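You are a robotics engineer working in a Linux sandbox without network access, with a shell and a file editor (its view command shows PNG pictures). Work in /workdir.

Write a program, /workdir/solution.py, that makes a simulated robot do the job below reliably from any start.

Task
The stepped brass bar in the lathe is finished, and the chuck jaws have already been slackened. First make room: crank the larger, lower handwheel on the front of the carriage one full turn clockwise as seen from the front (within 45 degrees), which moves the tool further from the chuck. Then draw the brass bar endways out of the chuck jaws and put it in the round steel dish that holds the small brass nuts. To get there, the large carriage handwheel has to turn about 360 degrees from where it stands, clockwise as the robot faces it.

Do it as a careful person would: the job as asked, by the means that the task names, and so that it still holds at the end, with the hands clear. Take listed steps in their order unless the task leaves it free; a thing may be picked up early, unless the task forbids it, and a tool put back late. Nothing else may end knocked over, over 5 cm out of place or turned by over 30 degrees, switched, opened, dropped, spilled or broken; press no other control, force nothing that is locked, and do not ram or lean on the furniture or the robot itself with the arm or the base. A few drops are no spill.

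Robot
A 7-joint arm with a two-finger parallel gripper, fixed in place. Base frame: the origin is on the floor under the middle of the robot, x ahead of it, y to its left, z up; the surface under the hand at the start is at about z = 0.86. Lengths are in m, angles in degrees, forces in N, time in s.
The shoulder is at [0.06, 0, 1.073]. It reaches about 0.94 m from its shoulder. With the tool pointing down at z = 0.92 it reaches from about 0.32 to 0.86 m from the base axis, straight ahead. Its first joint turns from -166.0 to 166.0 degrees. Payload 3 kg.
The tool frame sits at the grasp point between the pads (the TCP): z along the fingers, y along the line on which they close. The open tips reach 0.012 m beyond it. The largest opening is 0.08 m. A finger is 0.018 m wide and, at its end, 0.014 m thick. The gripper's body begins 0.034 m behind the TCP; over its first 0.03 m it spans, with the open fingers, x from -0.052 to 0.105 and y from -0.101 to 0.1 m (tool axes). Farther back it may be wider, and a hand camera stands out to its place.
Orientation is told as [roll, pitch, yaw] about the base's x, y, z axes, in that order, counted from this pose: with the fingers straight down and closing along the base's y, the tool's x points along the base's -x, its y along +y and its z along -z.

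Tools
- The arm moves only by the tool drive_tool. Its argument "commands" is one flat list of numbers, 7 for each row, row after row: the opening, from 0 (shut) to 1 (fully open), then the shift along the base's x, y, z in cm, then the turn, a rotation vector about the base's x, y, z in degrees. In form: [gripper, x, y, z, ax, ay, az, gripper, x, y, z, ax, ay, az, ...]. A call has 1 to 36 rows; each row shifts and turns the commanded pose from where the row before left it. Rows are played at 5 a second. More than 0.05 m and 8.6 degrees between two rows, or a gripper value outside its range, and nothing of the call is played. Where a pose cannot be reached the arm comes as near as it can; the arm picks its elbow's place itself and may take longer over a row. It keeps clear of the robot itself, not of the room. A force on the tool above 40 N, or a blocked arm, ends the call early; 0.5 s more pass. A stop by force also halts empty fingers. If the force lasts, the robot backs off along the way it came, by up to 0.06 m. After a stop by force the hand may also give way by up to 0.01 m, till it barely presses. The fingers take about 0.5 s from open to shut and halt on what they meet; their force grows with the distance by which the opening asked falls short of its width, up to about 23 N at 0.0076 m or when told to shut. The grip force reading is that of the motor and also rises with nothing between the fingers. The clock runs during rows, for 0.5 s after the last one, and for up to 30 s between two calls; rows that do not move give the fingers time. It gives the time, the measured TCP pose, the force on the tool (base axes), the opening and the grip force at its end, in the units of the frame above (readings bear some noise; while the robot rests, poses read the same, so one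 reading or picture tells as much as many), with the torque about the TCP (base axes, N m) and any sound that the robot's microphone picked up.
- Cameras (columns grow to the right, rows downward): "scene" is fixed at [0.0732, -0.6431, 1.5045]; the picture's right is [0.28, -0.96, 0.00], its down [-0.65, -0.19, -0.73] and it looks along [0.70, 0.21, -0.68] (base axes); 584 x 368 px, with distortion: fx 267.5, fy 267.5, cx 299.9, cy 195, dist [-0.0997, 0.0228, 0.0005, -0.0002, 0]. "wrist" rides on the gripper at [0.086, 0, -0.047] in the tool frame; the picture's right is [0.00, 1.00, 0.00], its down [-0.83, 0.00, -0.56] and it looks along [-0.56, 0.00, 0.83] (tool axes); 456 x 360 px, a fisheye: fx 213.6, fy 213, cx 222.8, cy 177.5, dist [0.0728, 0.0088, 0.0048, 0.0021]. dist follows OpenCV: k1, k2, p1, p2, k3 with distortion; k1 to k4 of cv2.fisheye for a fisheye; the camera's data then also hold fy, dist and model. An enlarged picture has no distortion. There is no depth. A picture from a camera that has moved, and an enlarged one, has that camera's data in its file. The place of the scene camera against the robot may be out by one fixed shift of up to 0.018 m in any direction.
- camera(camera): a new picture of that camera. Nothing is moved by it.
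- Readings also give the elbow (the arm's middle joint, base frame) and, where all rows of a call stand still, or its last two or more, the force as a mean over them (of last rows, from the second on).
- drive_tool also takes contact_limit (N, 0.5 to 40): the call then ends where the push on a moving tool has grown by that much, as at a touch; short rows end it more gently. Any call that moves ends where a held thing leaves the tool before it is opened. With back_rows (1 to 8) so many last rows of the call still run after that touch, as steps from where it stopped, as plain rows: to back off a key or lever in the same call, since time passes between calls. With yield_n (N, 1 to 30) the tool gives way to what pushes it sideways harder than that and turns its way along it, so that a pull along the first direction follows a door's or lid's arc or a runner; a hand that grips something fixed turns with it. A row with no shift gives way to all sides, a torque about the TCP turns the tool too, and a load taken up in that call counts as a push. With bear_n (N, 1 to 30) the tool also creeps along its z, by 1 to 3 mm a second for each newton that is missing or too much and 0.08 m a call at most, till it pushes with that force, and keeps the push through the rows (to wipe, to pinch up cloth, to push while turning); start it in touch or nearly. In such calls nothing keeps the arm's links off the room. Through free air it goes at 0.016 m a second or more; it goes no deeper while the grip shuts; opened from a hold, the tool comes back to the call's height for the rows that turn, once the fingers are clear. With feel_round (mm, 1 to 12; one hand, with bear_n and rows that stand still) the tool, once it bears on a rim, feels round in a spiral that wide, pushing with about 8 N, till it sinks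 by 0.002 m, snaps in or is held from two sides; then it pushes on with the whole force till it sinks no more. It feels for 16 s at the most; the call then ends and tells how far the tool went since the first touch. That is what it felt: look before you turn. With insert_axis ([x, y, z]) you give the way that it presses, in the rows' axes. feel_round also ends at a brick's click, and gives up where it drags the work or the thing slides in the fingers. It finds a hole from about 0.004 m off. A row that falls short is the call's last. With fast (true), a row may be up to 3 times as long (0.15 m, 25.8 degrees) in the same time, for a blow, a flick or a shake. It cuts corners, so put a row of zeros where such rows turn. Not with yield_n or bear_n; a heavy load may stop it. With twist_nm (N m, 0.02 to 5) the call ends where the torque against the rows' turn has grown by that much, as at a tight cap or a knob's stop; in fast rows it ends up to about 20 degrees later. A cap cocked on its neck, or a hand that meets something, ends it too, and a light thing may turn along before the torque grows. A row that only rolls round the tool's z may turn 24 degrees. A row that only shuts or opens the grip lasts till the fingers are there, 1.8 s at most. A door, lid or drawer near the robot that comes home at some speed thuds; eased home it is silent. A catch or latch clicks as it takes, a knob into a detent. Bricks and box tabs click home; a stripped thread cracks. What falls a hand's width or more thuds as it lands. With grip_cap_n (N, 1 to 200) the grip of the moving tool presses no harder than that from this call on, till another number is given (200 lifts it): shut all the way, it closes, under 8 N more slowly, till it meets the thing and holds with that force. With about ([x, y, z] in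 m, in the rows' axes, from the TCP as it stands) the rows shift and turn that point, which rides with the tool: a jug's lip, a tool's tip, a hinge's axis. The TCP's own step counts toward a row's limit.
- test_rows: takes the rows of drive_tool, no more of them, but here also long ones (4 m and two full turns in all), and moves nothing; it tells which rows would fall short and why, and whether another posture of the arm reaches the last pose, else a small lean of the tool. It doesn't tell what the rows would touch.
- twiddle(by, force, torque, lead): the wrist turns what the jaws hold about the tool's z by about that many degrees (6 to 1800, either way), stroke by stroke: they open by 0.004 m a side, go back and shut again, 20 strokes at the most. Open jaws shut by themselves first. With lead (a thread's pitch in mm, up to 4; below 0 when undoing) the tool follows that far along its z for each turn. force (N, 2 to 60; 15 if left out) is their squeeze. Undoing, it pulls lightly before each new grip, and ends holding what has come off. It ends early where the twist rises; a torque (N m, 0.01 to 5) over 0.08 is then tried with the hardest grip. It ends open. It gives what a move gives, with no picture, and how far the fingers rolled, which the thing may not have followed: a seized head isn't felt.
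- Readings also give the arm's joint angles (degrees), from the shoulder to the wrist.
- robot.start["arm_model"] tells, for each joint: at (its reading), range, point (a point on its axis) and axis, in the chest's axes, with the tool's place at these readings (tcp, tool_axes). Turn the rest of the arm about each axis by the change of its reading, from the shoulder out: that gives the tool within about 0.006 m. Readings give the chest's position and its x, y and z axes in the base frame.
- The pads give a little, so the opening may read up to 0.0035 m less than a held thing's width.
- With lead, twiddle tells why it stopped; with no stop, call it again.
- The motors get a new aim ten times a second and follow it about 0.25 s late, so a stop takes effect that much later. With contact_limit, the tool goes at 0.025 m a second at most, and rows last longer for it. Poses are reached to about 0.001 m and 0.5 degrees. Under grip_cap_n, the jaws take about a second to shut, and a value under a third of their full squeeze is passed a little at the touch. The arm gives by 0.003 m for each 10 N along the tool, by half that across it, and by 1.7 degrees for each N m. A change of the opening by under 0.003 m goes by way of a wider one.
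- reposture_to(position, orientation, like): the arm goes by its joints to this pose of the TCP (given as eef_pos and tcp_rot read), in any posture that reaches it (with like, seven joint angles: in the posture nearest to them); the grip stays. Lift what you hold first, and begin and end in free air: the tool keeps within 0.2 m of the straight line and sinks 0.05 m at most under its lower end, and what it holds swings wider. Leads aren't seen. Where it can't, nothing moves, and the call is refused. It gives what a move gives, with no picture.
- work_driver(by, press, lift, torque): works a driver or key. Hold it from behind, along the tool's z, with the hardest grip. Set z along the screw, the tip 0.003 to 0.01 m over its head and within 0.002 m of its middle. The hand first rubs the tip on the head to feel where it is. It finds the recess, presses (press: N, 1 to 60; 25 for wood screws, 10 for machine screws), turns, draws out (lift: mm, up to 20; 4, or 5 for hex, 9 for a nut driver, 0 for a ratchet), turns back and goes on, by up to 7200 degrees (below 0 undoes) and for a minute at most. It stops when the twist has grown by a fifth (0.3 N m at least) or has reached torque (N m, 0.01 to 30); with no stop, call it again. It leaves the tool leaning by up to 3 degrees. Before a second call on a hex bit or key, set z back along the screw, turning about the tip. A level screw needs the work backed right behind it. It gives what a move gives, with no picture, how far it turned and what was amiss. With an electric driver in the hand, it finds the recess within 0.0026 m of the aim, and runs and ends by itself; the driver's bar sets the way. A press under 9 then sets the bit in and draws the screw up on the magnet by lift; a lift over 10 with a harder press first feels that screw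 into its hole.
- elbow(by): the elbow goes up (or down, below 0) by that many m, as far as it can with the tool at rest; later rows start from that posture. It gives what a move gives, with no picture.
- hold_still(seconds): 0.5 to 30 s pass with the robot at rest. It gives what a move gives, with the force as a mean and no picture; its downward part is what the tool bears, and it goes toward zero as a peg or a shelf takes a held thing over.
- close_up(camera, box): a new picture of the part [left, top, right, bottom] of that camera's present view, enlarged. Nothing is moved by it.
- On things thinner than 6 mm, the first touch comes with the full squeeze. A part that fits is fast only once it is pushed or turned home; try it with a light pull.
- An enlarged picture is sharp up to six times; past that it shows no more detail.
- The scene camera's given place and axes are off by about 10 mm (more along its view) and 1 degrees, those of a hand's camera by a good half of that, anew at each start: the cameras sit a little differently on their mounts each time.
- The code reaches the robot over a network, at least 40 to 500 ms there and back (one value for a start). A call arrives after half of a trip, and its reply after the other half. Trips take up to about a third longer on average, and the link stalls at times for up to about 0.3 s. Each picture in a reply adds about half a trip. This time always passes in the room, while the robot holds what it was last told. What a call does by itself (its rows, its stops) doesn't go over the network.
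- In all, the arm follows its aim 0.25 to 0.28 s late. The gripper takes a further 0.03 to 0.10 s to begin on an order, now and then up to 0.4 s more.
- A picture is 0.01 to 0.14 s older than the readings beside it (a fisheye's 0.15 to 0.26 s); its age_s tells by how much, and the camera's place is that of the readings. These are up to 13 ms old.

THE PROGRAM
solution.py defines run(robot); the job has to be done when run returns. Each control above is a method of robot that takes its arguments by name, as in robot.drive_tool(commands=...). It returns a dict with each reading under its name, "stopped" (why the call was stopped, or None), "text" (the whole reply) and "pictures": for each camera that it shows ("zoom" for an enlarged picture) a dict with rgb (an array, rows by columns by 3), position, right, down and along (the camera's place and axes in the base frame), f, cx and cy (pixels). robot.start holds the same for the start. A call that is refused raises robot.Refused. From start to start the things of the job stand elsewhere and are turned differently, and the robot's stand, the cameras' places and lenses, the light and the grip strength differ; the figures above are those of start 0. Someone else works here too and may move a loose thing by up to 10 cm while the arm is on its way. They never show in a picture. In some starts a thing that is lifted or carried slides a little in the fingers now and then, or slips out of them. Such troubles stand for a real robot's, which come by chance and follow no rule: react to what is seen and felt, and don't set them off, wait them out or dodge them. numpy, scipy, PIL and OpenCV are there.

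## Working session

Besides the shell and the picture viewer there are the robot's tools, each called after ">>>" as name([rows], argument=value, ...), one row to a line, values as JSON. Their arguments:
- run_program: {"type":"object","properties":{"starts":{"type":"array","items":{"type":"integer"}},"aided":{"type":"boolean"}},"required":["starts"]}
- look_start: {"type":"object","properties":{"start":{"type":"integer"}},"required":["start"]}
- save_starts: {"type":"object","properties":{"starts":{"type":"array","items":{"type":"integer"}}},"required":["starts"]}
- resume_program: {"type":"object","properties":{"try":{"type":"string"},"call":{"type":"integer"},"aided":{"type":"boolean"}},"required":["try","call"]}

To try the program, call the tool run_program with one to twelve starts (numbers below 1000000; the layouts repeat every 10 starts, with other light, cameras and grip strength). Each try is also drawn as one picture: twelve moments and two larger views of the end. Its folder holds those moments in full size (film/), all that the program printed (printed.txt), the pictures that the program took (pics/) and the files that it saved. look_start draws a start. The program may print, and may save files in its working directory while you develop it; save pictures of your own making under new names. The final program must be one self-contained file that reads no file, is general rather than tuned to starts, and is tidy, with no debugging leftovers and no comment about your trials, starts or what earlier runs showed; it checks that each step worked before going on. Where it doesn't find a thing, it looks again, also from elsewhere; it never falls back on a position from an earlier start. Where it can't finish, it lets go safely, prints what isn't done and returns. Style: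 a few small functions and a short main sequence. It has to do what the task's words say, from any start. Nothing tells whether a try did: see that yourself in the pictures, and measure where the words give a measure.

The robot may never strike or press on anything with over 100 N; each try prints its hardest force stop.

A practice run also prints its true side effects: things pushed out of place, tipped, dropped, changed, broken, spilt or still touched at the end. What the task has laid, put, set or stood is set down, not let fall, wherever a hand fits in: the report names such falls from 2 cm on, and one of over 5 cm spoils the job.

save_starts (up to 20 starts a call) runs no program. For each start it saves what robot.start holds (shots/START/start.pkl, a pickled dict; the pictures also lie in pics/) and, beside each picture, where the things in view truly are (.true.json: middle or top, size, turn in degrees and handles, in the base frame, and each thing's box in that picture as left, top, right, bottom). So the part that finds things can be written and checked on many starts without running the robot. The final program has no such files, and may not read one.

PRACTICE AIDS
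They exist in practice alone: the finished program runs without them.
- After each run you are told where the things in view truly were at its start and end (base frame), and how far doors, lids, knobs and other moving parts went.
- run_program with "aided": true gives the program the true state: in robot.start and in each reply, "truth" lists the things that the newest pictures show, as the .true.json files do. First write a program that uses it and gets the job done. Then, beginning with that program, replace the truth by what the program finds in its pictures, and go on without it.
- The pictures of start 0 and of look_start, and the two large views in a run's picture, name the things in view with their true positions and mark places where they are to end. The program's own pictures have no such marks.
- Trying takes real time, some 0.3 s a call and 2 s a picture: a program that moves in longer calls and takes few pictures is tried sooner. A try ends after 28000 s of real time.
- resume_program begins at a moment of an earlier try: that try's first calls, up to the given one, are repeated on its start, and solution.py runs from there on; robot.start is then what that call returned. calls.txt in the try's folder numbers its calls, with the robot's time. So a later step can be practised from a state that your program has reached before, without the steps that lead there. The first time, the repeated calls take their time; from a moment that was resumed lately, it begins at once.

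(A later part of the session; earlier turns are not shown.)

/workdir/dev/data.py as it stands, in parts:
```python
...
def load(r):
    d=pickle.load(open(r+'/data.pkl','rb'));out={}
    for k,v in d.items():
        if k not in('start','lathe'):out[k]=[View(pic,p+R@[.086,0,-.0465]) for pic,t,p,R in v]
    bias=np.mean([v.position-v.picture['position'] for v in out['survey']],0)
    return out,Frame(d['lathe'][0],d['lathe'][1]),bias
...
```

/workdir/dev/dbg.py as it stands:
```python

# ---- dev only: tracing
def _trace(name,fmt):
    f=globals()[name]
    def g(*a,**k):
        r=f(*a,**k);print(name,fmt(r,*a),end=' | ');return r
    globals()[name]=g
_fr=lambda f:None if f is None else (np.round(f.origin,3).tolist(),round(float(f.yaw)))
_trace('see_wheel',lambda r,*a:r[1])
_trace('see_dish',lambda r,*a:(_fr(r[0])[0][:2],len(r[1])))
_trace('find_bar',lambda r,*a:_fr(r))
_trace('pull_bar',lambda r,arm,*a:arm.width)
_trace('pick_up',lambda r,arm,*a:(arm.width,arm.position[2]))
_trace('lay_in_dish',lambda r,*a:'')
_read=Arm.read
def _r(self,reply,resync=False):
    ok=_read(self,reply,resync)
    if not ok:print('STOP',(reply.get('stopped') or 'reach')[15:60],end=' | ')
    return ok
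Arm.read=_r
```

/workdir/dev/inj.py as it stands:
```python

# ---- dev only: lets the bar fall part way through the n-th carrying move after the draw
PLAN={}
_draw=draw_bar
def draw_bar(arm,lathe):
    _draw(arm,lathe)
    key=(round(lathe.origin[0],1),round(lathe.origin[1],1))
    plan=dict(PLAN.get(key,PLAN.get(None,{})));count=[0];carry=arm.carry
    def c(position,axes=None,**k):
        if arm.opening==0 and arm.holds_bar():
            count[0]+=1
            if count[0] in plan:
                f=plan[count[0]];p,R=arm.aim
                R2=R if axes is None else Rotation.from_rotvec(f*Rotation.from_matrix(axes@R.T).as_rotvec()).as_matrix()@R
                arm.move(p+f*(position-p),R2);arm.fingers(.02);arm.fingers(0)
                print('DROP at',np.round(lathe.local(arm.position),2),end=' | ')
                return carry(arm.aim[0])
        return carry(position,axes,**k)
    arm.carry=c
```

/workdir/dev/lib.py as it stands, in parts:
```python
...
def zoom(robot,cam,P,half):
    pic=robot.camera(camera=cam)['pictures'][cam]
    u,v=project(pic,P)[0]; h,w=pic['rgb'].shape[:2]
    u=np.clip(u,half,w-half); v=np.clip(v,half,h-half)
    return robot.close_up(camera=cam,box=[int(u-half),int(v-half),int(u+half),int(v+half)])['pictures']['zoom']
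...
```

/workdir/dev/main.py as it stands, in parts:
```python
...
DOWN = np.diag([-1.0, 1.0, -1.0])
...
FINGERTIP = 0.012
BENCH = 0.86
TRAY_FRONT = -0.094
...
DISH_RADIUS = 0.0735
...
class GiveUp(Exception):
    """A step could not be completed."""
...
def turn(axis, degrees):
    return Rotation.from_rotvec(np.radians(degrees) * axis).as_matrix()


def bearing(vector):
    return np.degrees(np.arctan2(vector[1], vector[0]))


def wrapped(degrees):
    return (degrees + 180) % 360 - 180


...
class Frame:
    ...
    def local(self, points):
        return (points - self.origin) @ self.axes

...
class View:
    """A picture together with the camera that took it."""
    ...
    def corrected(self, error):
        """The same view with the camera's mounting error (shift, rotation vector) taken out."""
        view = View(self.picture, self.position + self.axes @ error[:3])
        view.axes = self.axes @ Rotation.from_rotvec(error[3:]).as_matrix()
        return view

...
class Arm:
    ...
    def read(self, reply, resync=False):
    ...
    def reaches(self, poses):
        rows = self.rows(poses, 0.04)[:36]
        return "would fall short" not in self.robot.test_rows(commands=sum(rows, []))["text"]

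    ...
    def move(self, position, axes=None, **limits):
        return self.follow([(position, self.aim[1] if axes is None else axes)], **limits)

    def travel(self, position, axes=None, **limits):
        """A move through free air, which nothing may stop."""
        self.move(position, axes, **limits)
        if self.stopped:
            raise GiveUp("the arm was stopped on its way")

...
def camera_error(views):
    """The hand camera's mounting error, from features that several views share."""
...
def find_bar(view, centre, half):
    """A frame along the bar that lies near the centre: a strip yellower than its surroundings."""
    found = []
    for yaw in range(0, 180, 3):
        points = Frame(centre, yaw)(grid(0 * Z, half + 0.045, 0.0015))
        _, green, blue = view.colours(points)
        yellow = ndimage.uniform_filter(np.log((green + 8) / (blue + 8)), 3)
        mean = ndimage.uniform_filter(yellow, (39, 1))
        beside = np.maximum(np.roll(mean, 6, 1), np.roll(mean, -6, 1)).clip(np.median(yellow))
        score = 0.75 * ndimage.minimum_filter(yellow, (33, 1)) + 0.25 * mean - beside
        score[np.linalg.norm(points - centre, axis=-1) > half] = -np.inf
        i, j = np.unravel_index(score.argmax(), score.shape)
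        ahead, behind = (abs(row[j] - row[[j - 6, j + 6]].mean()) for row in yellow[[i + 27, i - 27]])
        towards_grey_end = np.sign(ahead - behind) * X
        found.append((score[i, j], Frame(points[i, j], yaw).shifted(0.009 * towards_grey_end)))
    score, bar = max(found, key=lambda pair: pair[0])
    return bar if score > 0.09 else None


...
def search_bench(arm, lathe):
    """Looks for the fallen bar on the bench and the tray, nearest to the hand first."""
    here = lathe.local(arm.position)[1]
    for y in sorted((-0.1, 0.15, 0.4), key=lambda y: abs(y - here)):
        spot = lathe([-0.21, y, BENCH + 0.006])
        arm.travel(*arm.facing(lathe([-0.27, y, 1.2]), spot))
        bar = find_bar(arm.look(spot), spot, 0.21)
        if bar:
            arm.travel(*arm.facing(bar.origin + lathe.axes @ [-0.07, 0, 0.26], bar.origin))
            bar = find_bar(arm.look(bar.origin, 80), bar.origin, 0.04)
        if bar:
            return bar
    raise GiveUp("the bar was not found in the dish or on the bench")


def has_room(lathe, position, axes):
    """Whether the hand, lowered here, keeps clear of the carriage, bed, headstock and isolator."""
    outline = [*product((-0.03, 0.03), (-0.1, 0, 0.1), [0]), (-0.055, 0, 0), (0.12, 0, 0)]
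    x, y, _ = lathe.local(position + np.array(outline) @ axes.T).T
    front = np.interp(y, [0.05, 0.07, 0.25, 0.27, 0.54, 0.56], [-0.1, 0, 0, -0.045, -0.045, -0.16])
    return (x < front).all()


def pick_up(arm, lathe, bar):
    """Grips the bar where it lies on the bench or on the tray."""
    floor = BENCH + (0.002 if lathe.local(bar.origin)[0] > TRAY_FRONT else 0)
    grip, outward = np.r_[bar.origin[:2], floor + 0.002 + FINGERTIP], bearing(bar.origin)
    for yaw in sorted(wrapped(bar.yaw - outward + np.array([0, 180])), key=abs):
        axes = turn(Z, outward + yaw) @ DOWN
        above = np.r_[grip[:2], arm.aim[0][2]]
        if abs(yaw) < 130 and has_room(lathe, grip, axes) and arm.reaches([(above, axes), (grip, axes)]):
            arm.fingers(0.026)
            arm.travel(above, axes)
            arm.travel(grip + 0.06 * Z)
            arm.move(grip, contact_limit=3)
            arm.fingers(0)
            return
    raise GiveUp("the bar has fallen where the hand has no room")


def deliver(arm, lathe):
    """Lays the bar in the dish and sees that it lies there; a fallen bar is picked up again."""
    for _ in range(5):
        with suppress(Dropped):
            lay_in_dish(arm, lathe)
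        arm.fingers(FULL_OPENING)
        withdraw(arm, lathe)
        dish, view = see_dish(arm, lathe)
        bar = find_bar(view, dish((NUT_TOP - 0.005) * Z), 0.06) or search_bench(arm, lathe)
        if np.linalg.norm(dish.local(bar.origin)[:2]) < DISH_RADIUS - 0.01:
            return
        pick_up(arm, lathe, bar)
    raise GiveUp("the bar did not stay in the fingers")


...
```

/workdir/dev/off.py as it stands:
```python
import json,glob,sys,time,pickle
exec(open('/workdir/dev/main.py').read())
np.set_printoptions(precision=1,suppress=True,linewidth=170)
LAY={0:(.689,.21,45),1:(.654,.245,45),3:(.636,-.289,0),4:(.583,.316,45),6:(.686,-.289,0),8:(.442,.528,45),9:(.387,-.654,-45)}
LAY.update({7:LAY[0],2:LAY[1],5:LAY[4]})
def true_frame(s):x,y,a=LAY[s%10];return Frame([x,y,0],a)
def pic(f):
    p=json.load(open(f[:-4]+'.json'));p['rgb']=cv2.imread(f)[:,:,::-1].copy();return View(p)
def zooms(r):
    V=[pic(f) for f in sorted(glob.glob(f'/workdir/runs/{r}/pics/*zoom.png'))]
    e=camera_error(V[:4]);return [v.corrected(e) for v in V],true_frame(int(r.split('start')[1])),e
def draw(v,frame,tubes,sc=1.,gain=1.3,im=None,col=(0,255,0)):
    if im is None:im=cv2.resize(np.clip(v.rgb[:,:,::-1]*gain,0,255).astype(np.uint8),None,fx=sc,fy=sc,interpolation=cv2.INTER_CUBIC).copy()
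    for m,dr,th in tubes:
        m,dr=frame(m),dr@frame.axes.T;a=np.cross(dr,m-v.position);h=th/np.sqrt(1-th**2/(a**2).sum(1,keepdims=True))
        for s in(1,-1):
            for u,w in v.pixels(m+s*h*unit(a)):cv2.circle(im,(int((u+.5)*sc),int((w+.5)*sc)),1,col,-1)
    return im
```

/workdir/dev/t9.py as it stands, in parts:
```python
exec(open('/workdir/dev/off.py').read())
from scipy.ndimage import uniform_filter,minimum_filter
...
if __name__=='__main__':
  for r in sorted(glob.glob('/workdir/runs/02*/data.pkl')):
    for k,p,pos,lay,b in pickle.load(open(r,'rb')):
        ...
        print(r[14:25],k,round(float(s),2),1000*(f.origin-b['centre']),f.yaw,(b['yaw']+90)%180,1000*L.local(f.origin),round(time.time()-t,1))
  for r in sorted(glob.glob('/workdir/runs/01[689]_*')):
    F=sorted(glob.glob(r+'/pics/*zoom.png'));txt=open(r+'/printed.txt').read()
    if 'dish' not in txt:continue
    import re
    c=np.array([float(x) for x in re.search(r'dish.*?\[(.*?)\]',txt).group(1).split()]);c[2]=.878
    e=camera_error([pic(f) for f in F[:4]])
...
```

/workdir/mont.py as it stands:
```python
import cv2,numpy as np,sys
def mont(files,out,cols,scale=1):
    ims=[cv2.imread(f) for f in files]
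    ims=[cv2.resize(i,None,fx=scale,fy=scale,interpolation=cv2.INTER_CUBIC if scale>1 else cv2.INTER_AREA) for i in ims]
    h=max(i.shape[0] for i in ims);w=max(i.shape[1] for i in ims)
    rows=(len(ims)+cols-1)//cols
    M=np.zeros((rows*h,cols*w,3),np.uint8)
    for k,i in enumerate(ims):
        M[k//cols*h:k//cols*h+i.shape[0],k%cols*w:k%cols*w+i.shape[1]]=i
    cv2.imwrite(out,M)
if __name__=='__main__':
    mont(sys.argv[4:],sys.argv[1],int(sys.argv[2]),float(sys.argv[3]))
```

>>> run_program(starts=[41,43,49,48])

```text
start 41: the program crashed; ended at 175 s after 114 calls; force stops 0; side effects: brass blank was dropped, not set down; stepped brass bar was let fall 23 cm into its place; picture: runs/027_start41/film.png
truly, at the start (base frame, m): large carriage handwheel middle [0.64, 0.231, 0.92], turned to 1890.0 degrees (shut 0.0, open 360.0); stepped brass bar middle [0.592, 0.483, 1.051], turned 45.0 degrees; steel parts dish middle [0.163, 0.33, 0.881], turned 40.0 degrees; direction switch middle [0.394, 0.486, 0.985], turned to 45.0 degrees (shut -45.0, open 45.0); speed dial middle [0.34, 0.541, 0.987], turned to 40.0 degrees (shut -120.0, open 120.0); black rubber mat middle [0.47, 0.613, 1.127], turned -45.0 degrees; red stop button middle [0.392, 0.488, 0.932], slid to -0.0 (shut 0.0, open 0.005); chuck jaw middle [0.574, 0.469, 1.045], slid to 0.0008 (shut -0.001, open 0.009); green start button middle [0.336, 0.546, 0.932], slid to -0.0 (shut 0.0, open 0.005); lathe chuck middle [0.564, 0.511, 1.052], turned to -0.0 degrees (shut 0.0, open 360.0); spare union nut middle [0.183, 0.347, 0.878], turned 40.0 degrees; spare union nut middle [0.186, 0.317, 0.878], turned 132.0 degrees; chuck jaw middle [0.594, 0.488, 1.075], slid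 to 0.0008 (shut -0.001, open 0.009); spare union nut middle [0.154, 0.354, 0.878], turned 63.0 degrees; spare union nut middle [0.157, 0.305, 0.878], turned 109.0 degrees; spare union nut middle [0.137, 0.328, 0.878], turned 86.0 degrees
truly, at the end (base frame, m): large carriage handwheel middle [0.654, 0.217, 0.92], turned to 2252.6 degrees (shut 0.0, open 360.0); stepped brass bar middle [0.339, 0.077, 0.864], turned -103.0 degrees; steel parts dish middle [0.163, 0.33, 0.881], turned 40.0 degrees; spare union nut middle [0.183, 0.347, 0.878], turned 40.0 degrees; spare union nut middle [0.154, 0.354, 0.878], turned 63.0 degrees; spare union nut middle [0.186, 0.317, 0.878], turned 132.0 degrees; spare union nut middle [0.137, 0.328, 0.878], turned 86.0 degrees; spare union nut middle [0.157, 0.305, 0.878], turned 109.0 degrees; speed dial middle [0.34, 0.541, 0.987], turned to 40.0 degrees (shut -120.0, open 120.0); direction switch middle [0.394, 0.486, 0.985], turned to 45.0 degrees (shut -45.0, open 45.0); green start button middle [0.336, 0.546, 0.932], slid to -0.0 (shut 0.0, open 0.005); red stop button middle [0.392, 0.488, 0.932], slid to -0.0 (shut 0.0, open 0.005); red isolator switch middle [0.139, 0.625, 0.93], turned to 90.0 degrees (shut 0.0, open 90.0); black rubber mat middle [0.47, 0.613, 1.127], turned -45.0 degrees; belt door middle [0.37, 0.711, 1.015], turned to 0.0 degrees (shut 0.0, open 88.0); chuck jaw middle [0.574, 0.469, 1.045], slid to 0.0008 (shut -0.001, open 0.009)
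truly, parts that move: large carriage handwheel turns from 0 (shut) to 360 (open) degrees: 1890 at the start, 1885.3 to 2252.6 on the way, 2252.6 at the end; direction switch turns from -45 (shut) to 45 (open) degrees: 45 at the start, 45 to 45 on the way, 45 at the end; speed dial turns from -120 (shut) to 120 (open) degrees: 40 at the start, 40 to 40 on the way, 40 at the end; red stop button slides from 0 (shut) to 5 (open) mm: -0 at the start, -0 to -0 on the way, -0 at the end; chuck jaw slides from -1 (shut) to 9 (open) mm: 0.8 at the start, 0.8 to 0.8 on the way, 0.8 at the end; green start button slides from 0 (shut) to 5 (open) mm: -0 at the start, -0 to -0 on the way, -0 at the end; lathe chuck turns from 0 (shut) to 360 (open) degrees: -0 at the start, -0 to -0 on the way, 0 at the end; tool post lever turns from 0 (shut) to 90 (open) degrees: 0 at the start, 0 to 0 on the way, 0 at the end
see_wheel 0 | see_wheel 2 | pull_bar 0.0072 | pull_bar 0.0073 | DROP at [-0.18  0.19  1.12] | Traceback (most recent call last):
  File "<frozen runpy>", line 203, in _run_module_as_main
  File "<frozen runpy>", line 88, in _run_code
  File "solution.py", line 681, in run
    deliver(arm, lathe)
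    ~~~~~~~^^^^^^^^^^^^
  File "solution.py", line 654, in deliver
    dish, view = see_dish(arm, lathe)
                 ~~~~~~~~^^^^^^^^^^^^
  File "solution.py", line 690, in g
    r=f(*a,**k);print(name,fmt(r,*a),end=' | ');return r
                           ~~~^^^^^^
  File "solution.py", line 694, in <lambda>
    _trace('see_dish',lambda r,*a:(_fr(r[0])[0][:2],len(r[1])))
                                                    ~~~^^^^^^
TypeError: object of type 'View' has no len()

start 43: the program crashed; ended at 158 s after 113 calls; force stops 0; side effects: brass blank was dropped, not set down; stepped brass bar was let fall 22 cm into its place; picture: runs/027_start43/film.png
truly, at the start (base frame, m): large carriage handwheel middle [0.616, -0.289, 0.92], turned to 1890.0 degrees (shut 0.0, open 360.0); stepped brass bar middle [0.76, -0.077, 1.051], turned 0.0 degrees; steel parts dish middle [0.448, 0.032, 0.881], turned -24.0 degrees; black rubber mat middle [0.766, 0.101, 1.127], turned -90.0 degrees; direction switch middle [0.622, 0.065, 0.985], turned to 45.0 degrees (shut -45.0, open 45.0); speed dial middle [0.623, 0.142, 0.987], turned to 40.0 degrees (shut -120.0, open 120.0); lathe chuck middle [0.759, -0.038, 1.052], turned to -0.0 degrees (shut 0.0, open 360.0); chuck jaw middle [0.738, -0.075, 1.045], slid to 0.0008 (shut -0.001, open 0.009); chuck jaw middle [0.765, -0.075, 1.075], slid to 0.0008 (shut -0.001, open 0.009); red stop button middle [0.623, 0.068, 0.932], slid to -0.0 (shut 0.0, open 0.005); green start button middle [0.624, 0.148, 0.932], slid to -0.0 (shut 0.0, open 0.005); chuck jaw middle [0.777, -0.075, 1.036], slid to 0.0008 (shut -0.001, open 0.009); spare union nut middle [0.472, 0.021, 0.878], turned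 -24.0 degrees; spare union nut middle [0.465, 0.051, 0.878], turned -1.0 degrees; spare union nut middle [0.446, 0.006, 0.878], turned 68.0 degrees; belt door middle [0.764, 0.241, 1.015], turned to 0.0 degrees (shut 0.0, open 88.0)
truly, at the end (base frame, m): large carriage handwheel middle [0.616, -0.309, 0.92], turned to 2251.2 degrees (shut 0.0, open 360.0); stepped brass bar middle [0.399, -0.038, 0.864], turned -64.0 degrees; steel parts dish middle [0.448, 0.032, 0.881], turned -24.0 degrees; direction switch middle [0.622, 0.065, 0.985], turned to 45.0 degrees (shut -45.0, open 45.0); spare union nut middle [0.472, 0.021, 0.878], turned -24.0 degrees; spare union nut middle [0.465, 0.051, 0.878], turned -1.0 degrees; red stop button middle [0.623, 0.068, 0.932], slid to -0.0 (shut 0.0, open 0.005); spare union nut middle [0.446, 0.006, 0.878], turned 68.0 degrees; spare union nut middle [0.435, 0.054, 0.878], turned 22.0 degrees; speed dial middle [0.623, 0.142, 0.987], turned to 40.0 degrees (shut -120.0, open 120.0); spare union nut middle [0.423, 0.026, 0.878], turned 45.0 degrees; green start button middle [0.624, 0.148, 0.932], slid to -0.0 (shut 0.0, open 0.005); chuck jaw middle [0.738, -0.075, 1.045], slid to 0.0008 (shut -0.001, open 0.009); lathe chuck middle [0.759, -0.038, 1.052], turned to 0.0 degrees (shut 0.0, open 360.0); black rubber mat middle [0.766, 0.101, 1.127], turned -90.0 degrees; chuck jaw middle [0.765, -0.075, 1.075], slid to 0.0008 (shut -0.001, open 0.009)
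truly, parts that move: large carriage handwheel turns from 0 (shut) to 360 (open) degrees: 1890 at the start, 1890 to 2251.2 on the way, 2251.2 at the end; direction switch turns from -45 (shut) to 45 (open) degrees: 45 at the start, 45 to 45 on the way, 45 at the end; speed dial turns from -120 (shut) to 120 (open) degrees: 40 at the start, 40 to 40 on the way, 40 at the end; lathe chuck turns from 0 (shut) to 360 (open) degrees: -0 at the start, -0 to -0 on the way, 0 at the end; chuck jaw slides from -1 (shut) to 9 (open) mm: 0.8 at the start, 0.8 to 0.8 on the way, 0.8 at the end; red stop button slides from 0 (shut) to 5 (open) mm: -0 at the start, -0 to -0 on the way, -0 at the end; green start button slides from 0 (shut) to 5 (open) mm: -0 at the start, -0 to -0 on the way, -0 at the end; belt door turns from 0 (shut) to 88 (open) degrees: 0 at the start, 0 to 0 on the way, 0 at the end
see_wheel 0 | see_wheel 2 | pull_bar 0.0074 | pull_bar 0.0072 | DROP at [-0.12  0.14  1.11] | Traceback (most recent call last):
  File "<frozen runpy>", line 203, in _run_module_as_main
  File "<frozen runpy>", line 88, in _run_code
  File "solution.py", line 681, in run
    deliver(arm, lathe)
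    ~~~~~~~^^^^^^^^^^^^
  File "solution.py", line 654, in deliver
    dish, view = see_dish(arm, lathe)
                 ~~~~~~~~^^^^^^^^^^^^
  File "solution.py", line 690, in g
    r=f(*a,**k);print(name,fmt(r,*a),end=' | ');return r
                           ~~~^^^^^^
  File "solution.py", line 694, in <lambda>
    _trace('see_dish',lambda r,*a:(_fr(r[0])[0][:2],len(r[1])))
                                                    ~~~^^^^^^
TypeError: object of type 'View' has no len()

start 49: the program crashed; ended at 194 s after 114 calls; force stops 0; side effects: brass blank was dropped, not set down; stepped brass bar was let fall 21 cm into its place; picture: runs/027_start49/film.png
truly, at the start (base frame, m): large carriage handwheel middle [0.373, -0.64, 0.92], turned to 1890.0 degrees (shut 0.0, open 360.0); stepped brass bar middle [0.624, -0.592, 1.051], turned -45.0 degrees; steel parts dish middle [0.519, -0.173, 0.881], turned 12.0 degrees; tool post lever middle [0.419, -0.673, 1.101], turned to 0.0 degrees (shut 0.0, open 90.0); cross slide handwheel middle [0.338, -0.626, 0.998], turned to 0.0 degrees (shut 0.0, open 360.0); swarf-covered tool holder middle [0.476, -0.67, 1.073], turned -135.0 degrees; direction switch middle [0.628, -0.394, 0.985], turned to 45.0 degrees (shut -45.0, open 45.0); chuck jaw middle [0.61, -0.574, 1.045], slid to 0.0008 (shut -0.001, open 0.009); chuck jaw middle [0.63, -0.594, 1.075], slid to 0.0008 (shut -0.001, open 0.009); top slide middle [0.423, -0.703, 1.038], slid to -0.0 (shut -0.008, open 0.03); lathe chuck middle [0.652, -0.564, 1.052], turned to -0.0 degrees (shut 0.0, open 360.0); speed dial middle [0.682, -0.34, 0.987], turned to 40.0 degrees (shut -120.0, open 120.0)
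truly, at the end (base frame, m): large carriage handwheel middle [0.359, -0.654, 0.92], turned to 2251.4 degrees (shut 0.0, open 360.0); stepped brass bar middle [0.287, -0.352, 0.864], turned 89.0 degrees; steel parts dish middle [0.519, -0.173, 0.881], turned 12.0 degrees; spare union nut middle [0.532, -0.195, 0.878], turned 104.0 degrees; spare union nut middle [0.544, -0.167, 0.878], turned 12.0 degrees; spare union nut middle [0.502, -0.192, 0.878], turned 81.0 degrees; spare union nut middle [0.522, -0.147, 0.878], turned 35.0 degrees; spare union nut middle [0.495, -0.162, 0.878], turned 58.0 degrees; speed dial middle [0.682, -0.34, 0.987], turned to 40.0 degrees (shut -120.0, open 120.0); direction switch middle [0.628, -0.394, 0.985], turned to 45.0 degrees (shut -45.0, open 45.0); green start button middle [0.687, -0.336, 0.932], slid to -0.0 (shut 0.0, open 0.005); red stop button middle [0.63, -0.392, 0.932], slid to -0.0 (shut 0.0, open 0.005); red isolator switch middle [0.767, -0.139, 0.93], turned to 90.0 degrees (shut 0.0, open 90.0); black rubber mat middle [0.754, -0.47, 1.127], turned -135.0 degrees; belt door middle [0.852, -0.37, 1.015], turned to 0.0 degrees (shut 0.0, open 88.0); lathe chuck middle [0.652, -0.564, 1.052], turned to -0.0 degrees (shut 0.0, open 360.0)
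truly, parts that move: large carriage handwheel turns from 0 (shut) to 360 (open) degrees: 1890 at the start, 1888.7 to 2251.4 on the way, 2251.4 at the end; tool post lever turns from 0 (shut) to 90 (open) degrees: 0 at the start, 0 to 0 on the way, 0 at the end; cross slide handwheel turns from 0 (shut) to 360 (open) degrees: 0 at the start, 0 to 0.2 on the way, 0.2 at the end; direction switch turns from -45 (shut) to 45 (open) degrees: 45 at the start, 45 to 45 on the way, 45 at the end; chuck jaw slides from -1 (shut) to 9 (open) mm: 0.8 at the start, 0.8 to 0.8 on the way, 0.8 at the end; top slide slides from -8 (shut) to 30 (open) mm: -0 at the start, -0 to -0 on the way, -0 at the end; lathe chuck turns from 0 (shut) to 360 (open) degrees: -0 at the start, -0 to -0 on the way, -0 at the end; speed dial turns from -120 (shut) to 120 (open) degrees: 40 at the start, 40 to 40 on the way, 40 at the end
see_wheel 0 | see_wheel 2 | pull_bar 0.0073 | pull_bar 0.007 | DROP at [-0.16  0.15  1.11] | Traceback (most recent call last):
  File "<frozen runpy>", line 203, in _run_module_as_main
  File "<frozen runpy>", line 88, in _run_code
  File "solution.py", line 681, in run
    deliver(arm, lathe)
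    ~~~~~~~^^^^^^^^^^^^
  File "solution.py", line 654, in deliver
    dish, view = see_dish(arm, lathe)
                 ~~~~~~~~^^^^^^^^^^^^
  File "solution.py", line 690, in g
    r=f(*a,**k);print(name,fmt(r,*a),end=' | ');return r
                           ~~~^^^^^^
  File "solution.py", line 694, in <lambda>
    _trace('see_dish',lambda r,*a:(_fr(r[0])[0][:2],len(r[1])))
                                                    ~~~^^^^^^
TypeError: object of type 'View' has no len()

start 48: the program crashed; ended at 211 s after 126 calls; force stops 0; side effects: brass blank was dropped, not set down; stepped brass bar was let fall 20 cm into its place; picture: runs/027_start48/film.png
truly, at the start (base frame, m): large carriage handwheel middle [0.428, 0.514, 0.92], turned to 1890.0 degrees (shut 0.0, open 360.0); stepped brass bar middle [0.379, 0.766, 1.051], turned 45.0 degrees; steel parts dish middle [0.15, 0.481, 0.881], turned 69.0 degrees; tool post lever middle [0.461, 0.561, 1.101], turned to 0.0 degrees (shut 0.0, open 90.0); cross slide handwheel middle [0.414, 0.48, 0.998], turned to 0.0 degrees (shut 0.0, open 360.0); swarf-covered tool holder middle [0.458, 0.618, 1.073], turned -45.0 degrees; direction switch middle [0.182, 0.769, 0.985], turned to 45.0 degrees (shut -45.0, open 45.0); chuck jaw middle [0.362, 0.752, 1.045], slid to 0.0008 (shut -0.001, open 0.009)
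truly, at the end (base frame, m): large carriage handwheel middle [0.442, 0.5, 0.92], turned to 2251.7 degrees (shut 0.0, open 360.0); stepped brass bar middle [0.126, 0.5, 0.878], turned 131.0 degrees; steel parts dish middle [0.15, 0.481, 0.881], turned 69.0 degrees; spare union nut middle [0.159, 0.505, 0.878], turned 69.0 degrees; spare union nut middle [0.176, 0.48, 0.878], turned 161.0 degrees; spare union nut middle [0.135, 0.492, 0.878], turned 86.0 degrees; spare union nut middle [0.157, 0.457, 0.878], turned 138.0 degrees; spare union nut middle [0.128, 0.468, 0.878], turned 115.0 degrees; cross slide handwheel middle [0.428, 0.465, 0.998], turned to 0.2 degrees (shut 0.0, open 360.0); red stop button middle [0.18, 0.771, 0.932], slid to -0.0 (shut 0.0, open 0.005); swarf-covered tool holder middle [0.472, 0.604, 1.073], turned -45.0 degrees; chuck jaw middle [0.362, 0.751, 1.045], slid to 0.001 (shut -0.001, open 0.009); tool post lever middle [0.475, 0.546, 1.101], turned to 0.0 degrees (shut 0.0, open 90.0); speed dial middle [0.128, 0.824, 0.987], turned to 40.0 degrees (shut -120.0, open 120.0); top slide middle [0.505, 0.55, 1.038], slid to -0.0 (shut -0.008, open 0.03); lathe chuck middle [0.351, 0.793, 1.052], turned to -0.0 degrees (shut 0.0, open 360.0)
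truly, parts that move: large carriage handwheel turns from 0 (shut) to 360 (open) degrees: 1890 at the start, 1888.3 to 2251.7 on the way, 2251.7 at the end; tool post lever turns from 0 (shut) to 90 (open) degrees: 0 at the start, 0 to 0 on the way, 0 at the end; cross slide handwheel turns from 0 (shut) to 360 (open) degrees: 0 at the start, 0 to 0.2 on the way, 0.2 at the end; direction switch turns from -45 (shut) to 45 (open) degrees: 45 at the start, 45 to 45 on the way, 45 at the end; chuck jaw slides from -1 (shut) to 9 (open) mm: 0.8 at the start, 0.8 to 1 on the way, 1 at the end; lathe chuck turns from 0 (shut) to 360 (open) degrees: -0 at the start, -0 to -0 on the way, -0 at the end; top slide slides from -8 (shut) to 30 (open) mm: -0 at the start, -0 to -0 on the way, -0 at the end; red stop button slides from 0 (shut) to 5 (open) mm: -0 at the start, -0 to -0 on the way, -0 at the end
see_wheel 0 | see_wheel 2 | pull_bar 0.0068 | STOP 1: the force on the tool changed by as much a | STOP 1: the force on the tool changed by as much a | STOP 1: the force on the tool changed by as much a | pull_bar 0.0072 | DROP at [-0.23  0.24  1.09] | Traceback (most recent call last):
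  File "<frozen runpy>", line 203, in _run_module_as_main
  File "<frozen runpy>", line 88, in _run_code
  File "solution.py", line 681, in run
    deliver(arm, lathe)
    ~~~~~~~^^^^^^^^^^^^
  File "solution.py", line 654, in deliver
    dish, view = see_dish(arm, lathe)
                 ~~~~~~~~^^^^^^^^^^^^
  File "solution.py", line 690, in g
    r=f(*a,**k);print(name,fmt(r,*a),end=' | ');return r
                           ~~~^^^^^^
  File "solution.py", line 694, in <lambda>
    _trace('see_dish',lambda r,*a:(_fr(r[0])[0][:2],len(r[1])))
                                                    ~~~^^^^^^
TypeError: object of type 'View' has no len()
```

```bash
cd /workdir && sed -i "s/(_fr(r\[0\])\[0\]\[:2\],len(r\[1\]))/_fr(r[0])[0][:2]/" dev/dbg.py && (cat dev/main.py dev/dbg.py dev/inj.py; echo "PLAN={None:{3:.3},(.6,-.3):{2:.7},(.4,-.7):{3:.1},(.4,.5):{4:.5}}") > solution.py
```

```text
(no output)
```

>>> run_program(starts=[41,43,49])

```text
start 41: the program ran to its end; ended at 225 s after 150 calls; force stops 0; side effects: none; picture: runs/028_start41/film.png
truly, at the start (base frame, m): large carriage handwheel middle [0.64, 0.231, 0.92], turned to 1890.0 degrees (shut 0.0, open 360.0); stepped brass bar middle [0.592, 0.483, 1.051], turned 45.0 degrees; steel parts dish middle [0.163, 0.33, 0.881], turned 40.0 degrees; direction switch middle [0.394, 0.486, 0.985], turned to 45.0 degrees (shut -45.0, open 45.0); speed dial middle [0.34, 0.541, 0.987], turned to 40.0 degrees (shut -120.0, open 120.0); black rubber mat middle [0.47, 0.613, 1.127], turned -45.0 degrees; red stop button middle [0.392, 0.488, 0.932], slid to -0.0 (shut 0.0, open 0.005); chuck jaw middle [0.574, 0.469, 1.045], slid to 0.0008 (shut -0.001, open 0.009);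 green start button middle [0.336, 0.546, 0.932], slid to -0.0 (shut 0.0, open 0.005); lathe chuck middle [0.564, 0.511, 1.052], turned to -0.0 degrees (shut 0.0, open 360.0); spare union nut middle [0.183, 0.347, 0.878], turned 40.0 degrees; spare union nut middle [0.186, 0.317, 0.878], turned 132.0 degrees; chuck jaw middle [0.594, 0.488, 1.075], slid to 0.0008 (shut -0.001, open 0.009); spare union nut middle [0.154, 0.354, 0.878], turned 63.0 degrees; spare union nut middle [0.157, 0.305, 0.878], turned 109.0 degrees; spare union nut middle [0.137, 0.328, 0.878], turned 86.0 degrees
truly, at the end (base frame, m): large carriage handwheel middle [0.654, 0.217, 0.92], turned to 2252.5 degrees (shut 0.0, open 360.0); stepped brass bar middle [0.126, 0.348, 0.878], turned -30.0 degrees; steel parts dish middle [0.163, 0.33, 0.881], turned 40.0 degrees; spare union nut middle [0.183, 0.347, 0.878], turned 40.0 degrees; spare union nut middle [0.154, 0.354, 0.878], turned 63.0 degrees; spare union nut middle [0.186, 0.317, 0.878], turned 132.0 degrees; spare union nut middle [0.137, 0.328, 0.878], turned 86.0 degrees; spare union nut middle [0.157, 0.305, 0.878], turned 109.0 degrees; speed dial middle [0.34, 0.541, 0.987], turned to 40.0 degrees (shut -120.0, open 120.0); direction switch middle [0.394, 0.486, 0.985], turned to 45.0 degrees (shut -45.0, open 45.0); green start button middle [0.336, 0.546, 0.932], slid to -0.0 (shut 0.0, open 0.005); red stop button middle [0.392, 0.488, 0.932], slid to -0.0 (shut 0.0, open 0.005); red isolator switch middle [0.139, 0.625, 0.93], turned to 90.0 degrees (shut 0.0, open 90.0); black rubber mat middle [0.47, 0.613, 1.127], turned -45.0 degrees; belt door middle [0.37, 0.711, 1.015], turned to 0.0 degrees (shut 0.0, open 88.0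); chuck jaw middle [0.574, 0.469, 1.045], slid to 0.0008 (shut -0.001, open 0.009)
truly, parts that move: large carriage handwheel turns from 0 (shut) to 360 (open) degrees: 1890 at the start, 1883.7 to 2252.5 on the way, 2252.5 at the end; direction switch turns from -45 (shut) to 45 (open) degrees: 45 at the start, 45 to 45 on the way, 45 at the end; speed dial turns from -120 (shut) to 120 (open) degrees: 40 at the start, 40 to 40 on the way, 40 at the end; red stop button slides from 0 (shut) to 5 (open) mm: -0 at the start, -0 to -0 on the way, -0 at the end; chuck jaw slides from -1 (shut) to 9 (open) mm: 0.8 at the start, 0.8 to 0.8 on the way, 0.8 at the end; green start button slides from 0 (shut) to 5 (open) mm: -0 at the start, -0 to -0 on the way, -0 at the end; lathe chuck turns from 0 (shut) to 360 (open) degrees: -0 at the start, -0 to -0 on the way, 0 at the end; tool post lever turns from 0 (shut) to 90 (open) degrees: 0 at the start, 0 to 0 on the way, 0 at the end
see_wheel 0 | see_wheel 2 | pull_bar 0.0072 | pull_bar 0.0073 | DROP at [-0.18  0.19  1.12] | see_dish [0.161, 0.33] | find_bar None | find_bar ([0.375, 0.258, 0.866], 171) | find_bar ([0.374, 0.253, 0.866], 171) | pick_up (0.0079, np.float64(0.8748)) | see_dish [0.161, 0.33] | lay_in_dish  | see_dish [0.161, 0.33] | find_bar ([0.126, 0.347, 0.878], 60) |

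start 43: the program ran to its end; ended at 175 s after 121 calls; force stops 0; side effects: brass blank was dropped, not set down; stepped brass bar was let fall 22 cm into its place; picture: runs/028_start43/film.png
truly, at the start (base frame, m): large carriage handwheel middle [0.616, -0.289, 0.92], turned to 1890.0 degrees (shut 0.0, open 360.0); stepped brass bar middle [0.76, -0.077, 1.051], turned 0.0 degrees; steel parts dish middle [0.448, 0.032, 0.881], turned -24.0 degrees; black rubber mat middle [0.766, 0.101, 1.127], turned -90.0 degrees; direction switch middle [0.622, 0.065, 0.985], turned to 45.0 degrees (shut -45.0, open 45.0); speed dial middle [0.623, 0.142, 0.987], turned to 40.0 degrees (shut -120.0, open 120.0); lathe chuck middle [0.759, -0.038, 1.052], turned to -0.0 degrees (shut 0.0, open 360.0); chuck jaw middle [0.738, -0.075, 1.045], slid to 0.0008 (shut -0.001, open 0.009); chuck jaw middle [0.765, -0.075, 1.075], slid to 0.0008 (shut -0.001, open 0.009); red stop button middle [0.623, 0.068, 0.932], slid to -0.0 (shut 0.0, open 0.005); green start button middle [0.624, 0.148, 0.932], slid to -0.0 (shut 0.0, open 0.005); chuck jaw middle [0.777, -0.075, 1.036], slid to 0.0008 (shut -0.001, open 0.009); spare union nut middle [0.472, 0.021, 0.878], turned -24.0 degrees; spare union nut middle [0.465, 0.051, 0.878], turned -1.0 degrees; spare union nut middle [0.446, 0.006, 0.878], turned 68.0 degrees; belt door middle [0.764, 0.241, 1.015], turned to 0.0 degrees (shut 0.0, open 88.0)
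truly, at the end (base frame, m): large carriage handwheel middle [0.616, -0.309, 0.92], turned to 2252.5 degrees (shut 0.0, open 360.0); stepped brass bar middle [0.561, -0.065, 0.866], turned 4.0 degrees; steel parts dish middle [0.448, 0.032, 0.881], turned -24.0 degrees; direction switch middle [0.622, 0.065, 0.985], turned to 45.0 degrees (shut -45.0, open 45.0); chuck jaw middle [0.737, -0.075, 1.045], slid to 0.001 (shut -0.001, open 0.009); red stop button middle [0.623, 0.068, 0.932], slid to -0.0 (shut 0.0, open 0.005); lathe chuck middle [0.759, -0.038, 1.052], turned to -0.0 degrees (shut 0.0, open 360.0); speed dial middle [0.623, 0.142, 0.987], turned to 40.0 degrees (shut -120.0, open 120.0); chuck jaw middle [0.766, -0.075, 1.075], slid to 0.001 (shut -0.001, open 0.009); spare union nut middle [0.472, 0.021, 0.878], turned -24.0 degrees; spare union nut middle [0.446, 0.006, 0.878], turned 68.0 degrees; chuck jaw middle [0.777, -0.075, 1.036], slid to 0.001 (shut -0.001, open 0.009); spare union nut middle [0.465, 0.051, 0.878], turned -1.0 degrees; black rubber mat middle [0.766, 0.101, 1.127], turned -90.0 degrees; spare union nut middle [0.423, 0.026, 0.878], turned 45.0 degrees; spare union nut middle [0.435, 0.054, 0.878], turned 22.0 degrees
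truly, parts that move: large carriage handwheel turns from 0 (shut) to 360 (open) degrees: 1890 at the start, 1890 to 2252.5 on the way, 2252.5 at the end; direction switch turns from -45 (shut) to 45 (open) degrees: 45 at the start, 45 to 45 on the way, 45 at the end; speed dial turns from -120 (shut) to 120 (open) degrees: 40 at the start, 40 to 40 on the way, 40 at the end; lathe chuck turns from 0 (shut) to 360 (open) degrees: -0 at the start, -0 to -0 on the way, -0 at the end; chuck jaw slides from -1 (shut) to 9 (open) mm: 0.8 at the start, 0.8 to 1 on the way, 1 at the end; red stop button slides from 0 (shut) to 5 (open) mm: -0 at the start, -0 to -0 on the way, -0 at the end; green start button slides from 0 (shut) to 5 (open) mm: -0 at the start, -0 to -0 on the way, -0 at the end; belt door turns from 0 (shut) to 88 (open) degrees: 0 at the start, 0 to 0 on the way, 0 at the end
see_wheel 0 | see_wheel 2 | pull_bar 0.0071 | pull_bar 0.0065 | DROP at [-0.07  0.14  1.11] | see_dish [0.447, 0.031] | find_bar None | find_bar ([0.526, -0.037, 0.866], 57) | find_bar ([0.561, -0.065, 0.866], 93) | Not done: lay the bar in the dish. Reason: the bar has fallen where the hand has no room.

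start 49: the program ran to its end; ended at 238 s after 131 calls; force stops 0; side effects: none; picture: runs/028_start49/film.png
truly, at the start (base frame, m): large carriage handwheel middle [0.373, -0.64, 0.92], turned to 1890.0 degrees (shut 0.0, open 360.0); stepped brass bar middle [0.624, -0.592, 1.051], turned -45.0 degrees; steel parts dish middle [0.519, -0.173, 0.881], turned 12.0 degrees; tool post lever middle [0.419, -0.673, 1.101], turned to 0.0 degrees (shut 0.0, open 90.0); cross slide handwheel middle [0.338, -0.626, 0.998], turned to 0.0 degrees (shut 0.0, open 360.0); swarf-covered tool holder middle [0.476, -0.67, 1.073], turned -135.0 degrees; direction switch middle [0.628, -0.394, 0.985], turned to 45.0 degrees (shut -45.0, open 45.0); chuck jaw middle [0.61, -0.574, 1.045], slid to 0.0008 (shut -0.001, open 0.009); chuck jaw middle [0.63, -0.594, 1.075], slid to 0.0008 (shut -0.001, open 0.009); top slide middle [0.423, -0.703, 1.038], slid to -0.0 (shut -0.008, open 0.03); lathe chuck middle [0.652, -0.564, 1.052], turned to -0.0 degrees (shut 0.0, open 360.0); speed dial middle [0.682, -0.34, 0.987], turned to 40.0 degrees (shut -120.0, open 120.0)
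truly, at the end (base frame, m): large carriage handwheel middle [0.359, -0.654, 0.92], turned to 2252.0 degrees (shut 0.0, open 360.0); stepped brass bar middle [0.461, -0.24, 0.864], turned -160.0 degrees; steel parts dish middle [0.519, -0.173, 0.881], turned 12.0 degrees; cross slide handwheel middle [0.324, -0.64, 0.998], turned to 0.2 degrees (shut 0.0, open 360.0); tool post lever middle [0.405, -0.688, 1.101], turned to 0.0 degrees (shut 0.0, open 90.0); small top slide handwheel middle [0.33, -0.796, 1.033], turned to 0.0 degrees (shut 0.0, open 360.0); top slide middle [0.409, -0.718, 1.038], slid to -0.0 (shut -0.008, open 0.03); feed lever middle [0.299, -0.718, 0.93], turned to 0.1 degrees (shut 0.0, open 50.0); cross slide middle [0.413, -0.733, 1.004], slid to 0.0 (shut -0.02, open 0.012); tailstock clamp lever middle [0.264, -0.879, 1.043], turned to 0.0 degrees (shut 0.0, open 60.0); tailstock quill middle [0.385, -0.832, 1.052], slid to 0.0 (shut 0.0, open 0.036); lathe carriage middle [0.426, -0.76, 0.967], slid to 0.1251 (shut -0.024, open 0.13); tailstock middle [0.31, -0.91, 1.002], slid to -0.04 (shut -0.04, open 0.14)
truly, parts that move: large carriage handwheel turns from 0 (shut) to 360 (open) degrees: 1890 at the start, 1890 to 2252 on the way, 2252 at the end; tool post lever turns from 0 (shut) to 90 (open) degrees: 0 at the start, 0 to 0 on the way, 0 at the end; cross slide handwheel turns from 0 (shut) to 360 (open) degrees: 0 at the start, 0 to 0.2 on the way, 0.2 at the end; direction switch turns from -45 (shut) to 45 (open) degrees: 45 at the start, 45 to 45 on the way, 45 at the end; chuck jaw slides from -1 (shut) to 9 (open) mm: 0.8 at the start, 0.8 to 0.8 on the way, 0.8 at the end; top slide slides from -8 (shut) to 30 (open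) mm: -0 at the start, -0 to -0 on the way, -0 at the end; lathe chuck turns from 0 (shut) to 360 (open) degrees: -0 at the start, -0 to -0 on the way, -0 at the end; speed dial turns from -120 (shut) to 120 (open) degrees: 40 at the start, 40 to 40 on the way, 40 at the end
see_wheel 0 | see_wheel 2 | pull_bar 0.0074 | pull_bar 0.0072 | DROP at [-0.16  0.15  1.11] | see_dish [0.519, -0.173] | find_bar None | find_bar ([0.722, -0.178, 0.865], 132) | find_bar None | find_bar ([0.483, -0.243, 0.865], 0) | find_bar None | find_bar None | Not done: lay the bar in the dish. Reason: the bar was not found in the dish or on the bench.
```

```bash
cd /workdir && python3 mont.py /tmp/a.png 4 0.75 $(ls runs/028_start43/pics/*zoom.png | tail -2) $(ls runs/028_start49/pics/*zoom.png | tail -6)
```

```text
(no output)
```

View /tmp/a.png

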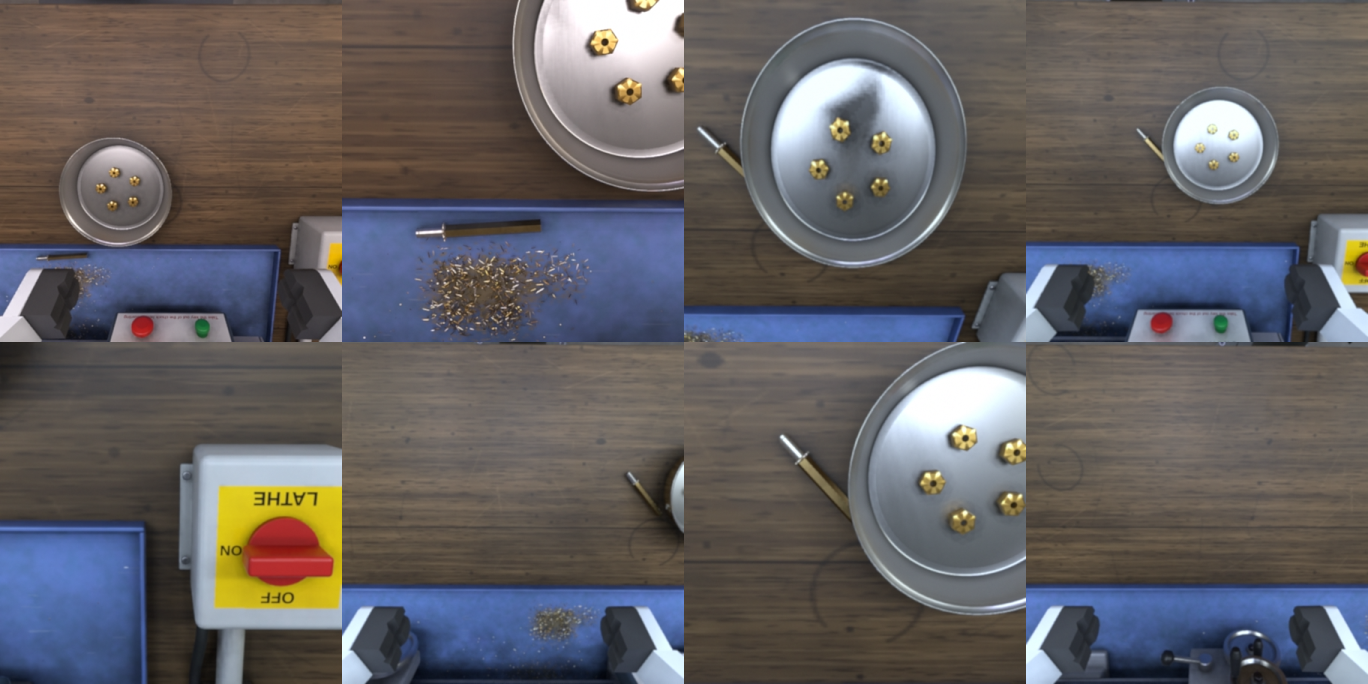

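```bash
cd /workdir && python3 - <<'EOF'
s=open('dev/main.py').read()
def rep(a,b):
    global s
    assert s.count(a)==1,(a,s.count(a))
    s=s.replace(a,b)
rep("ndimage.minimum_filter(yellow, (33, 1))","ndimage.minimum_filter(yellow, (23, 1))")
rep('''    """Looks for the fallen bar on the bench and the tray, nearest to the hand first."""
    here = lathe.local(arm.position)[1]
    for y in sorted((-0.1, 0.15, 0.4), key=lambda y: abs(y - here)):
''','''    """Looks for the fallen bar on the bench and the tray in front of the lathe."""
    for y in (0.15, 0.35, -0.1):
''')
a=s.index("def has_room(");b=s.index("def deliver(")
s=s[:a]+'''def has_room(lathe, dish, position, axes):
    """Whether the hand, lowered here, keeps off the dish and the lathe's carriage, bed and headstock."""
    fingers = [*product((-0.012, 0.012), (-0.036, 0, 0.036), [0])]
    body = [*product((-0.03, 0.03), (-0.1, 0, 0.1), [0]), (-0.055, 0, 0), (0.12, 0, 0)]
    from_dish = np.linalg.norm(dish.local(position + np.array(fingers) @ axes.T)[:, :2], axis=1)
    x, y, _ = lathe.local(position + np.array(body) @ axes.T).T
    front = np.interp(y, [0.05, 0.07, 0.25, 0.27, 0.54, 0.56], [-0.1, 0, 0, -0.045, -0.045, -0.16])
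    return from_dish.min() > DISH_RADIUS + 0.002 and (x < front).all()


def pick_up(arm, lathe, dish, bar):
    """Grips the bar where it lies on the bench or on the tray, as near its middle as there is room."""
    floor = BENCH + (0.002 if lathe.local(bar.origin)[0] > TRAY_FRONT else 0)
    outward = bearing(bar.origin)
    yaws = sorted(wrapped(bar.yaw - outward + np.array([0, 180])), key=abs)
    for slide, yaw in product((0, 0.01, -0.01, 0.02, -0.02), yaws):
        grip, axes = np.r_[bar(slide * X)[:2], floor + 0.002 + FINGERTIP], turn(Z, outward + yaw) @ DOWN
        above = np.r_[grip[:2], arm.aim[0][2]]
        if abs(yaw) < 130 and has_room(lathe, dish, grip, axes) and arm.reaches([(above, axes), (grip, axes)]):
            arm.fingers(0.024)
            arm.travel(above, axes)
            arm.travel(grip + 0.06 * Z)
            arm.move(grip, contact_limit=3)
            arm.fingers(0)
            return
    raise GiveUp("the bar has fallen where the hand has no room")


'''+s[b:]
rep("        pick_up(arm, lathe, bar)\n","        pick_up(arm, lathe, dish, bar)\n")
open('dev/main.py','w').write(s)
EOF
cat > dev/t10.py <<'EOF'
exec(open('/workdir/dev/off.py').read().replace("exec(open('/workdir/dev/main.py').read())","exec(open('/workdir/dev/main.py').read().replace('return bar if score > 0.09 else None','return bar,score'))"))
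import re
from multiprocessing import Pool
def job(a):
    kind,r=a
    if kind=='pkl':
        out=[]
        for k,p,pos,lay,b in pickle.load(open(r,'rb')):
            v=View(p,pos);c=v.position+v.axes[:,2]*(.866-v.position[2])/v.axes[2,2]
            f,s=find_bar(v,c,.2 if k=='far' else .05);out.append(f"{k} {s:.2f} {1000*np.linalg.norm((f.origin-b['centre'])[:2]):.0f}")
        return r[14:25]+' '+' | '.join(out)
    F=sorted(glob.glob(r+'/pics/*zoom.png'));e=camera_error([pic(f) for f in F[:4]])
    if kind=='dish':
        txt=open(r+'/printed.txt').read()
        if 'over' not in txt:return ''
        c=np.array([float(x) for x in re.search(r'dish.*?\[(.*?)\]',txt).group(1).split()]);c[2]=.878
        return r[14:]+str([round(float(find_bar(pic(F[i]).corrected(e),c,.06)[1]),2) for i in(-1,-3)])
    out=[]
    for f in F[-6:]:
        v=pic(f).corrected(e);c=v.position+v.axes[:,2]*(.866-v.position[2])/v.axes[2,2]
        b,s=find_bar(v,c,.2 if v.focal[0]<400 else .05);out.append(f"{s:.2f} {b.origin[:2]*1000} {b.yaw}")
    return r[14:]+' '+' | '.join(out)
J=[('pkl',r) for r in sorted(glob.glob('/workdir/runs/02*/data.pkl'))]+[('dish',r) for r in sorted(glob.glob('/workdir/runs/01[689]_*'))]+[('x',r) for r in sorted(glob.glob('/workdir/runs/028_*'))]
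with Pool(4) as p:print('\n'.join(p.map(job,J,1)))
EOF
python3 dev/t10.py
```

```text
021_start30 far 0.07 317 | far 0.07 169 | near 0.00 57
022_start31 far 0.23 5 | far 0.07 258 | near 0.29 5 | far 0.30 3 | far 0.07 313 | near 0.25 2 | far 0.26 15 | far 0.07 260 | near 0.35 9 | far 0.16 4 | far 0.17 9 | near 0.30 1
023_start44 far 0.07 298 | far 0.28 14 | near 0.36 2
016_start21[0.35, 0.0]
016_start28[0.33, 0.03]

018_start22[0.26, 0.02]
018_start23[0.32, 0.01]
018_start25[0.35, 0.02]
018_start27[0.3, 0.03]
018_start29[0.28, 0.01]
019_start30[0.32, 0.03]
019_start31[0.36, 0.03]
019_start32[0.35, 0.03]
019_start36[0.33, 0.02]
019_start38[0.32, 0.01]
019_start44[0.27, 0.0]
028_start41 0.18 [170.5 568.8] 42 | 0.30 [363.5 257.4] 174 | 0.30 [367.1 253.2] 174 | 0.24 [172.5 572.1] 45 | 0.21 [167.8 402.8] 54 | 0.41 [129.  351.3] 60
028_start43 0.15 [ 638.4 -290.9] 78 | 0.00 [ 882.3 -366.2] 0 | 0.00 [ 802.  -237.2] 51 | 0.24 [560.6 -64.8] 96 | 0.10 [524.8 -36.9] 54 | 0.33 [561.2 -64.7] 93
028_start49 0.16 [ 730.6 -188.7] 135 | 0.14 [ 466.3 -242.9] 168 | 0.70 [ 760.3 -151.8] 159 | 0.21 [ 460.7 -243.8] 177 | 0.23 [ 466.8 -239.9] 174 | 0.06 [ 341.8 -542.8] 132
```

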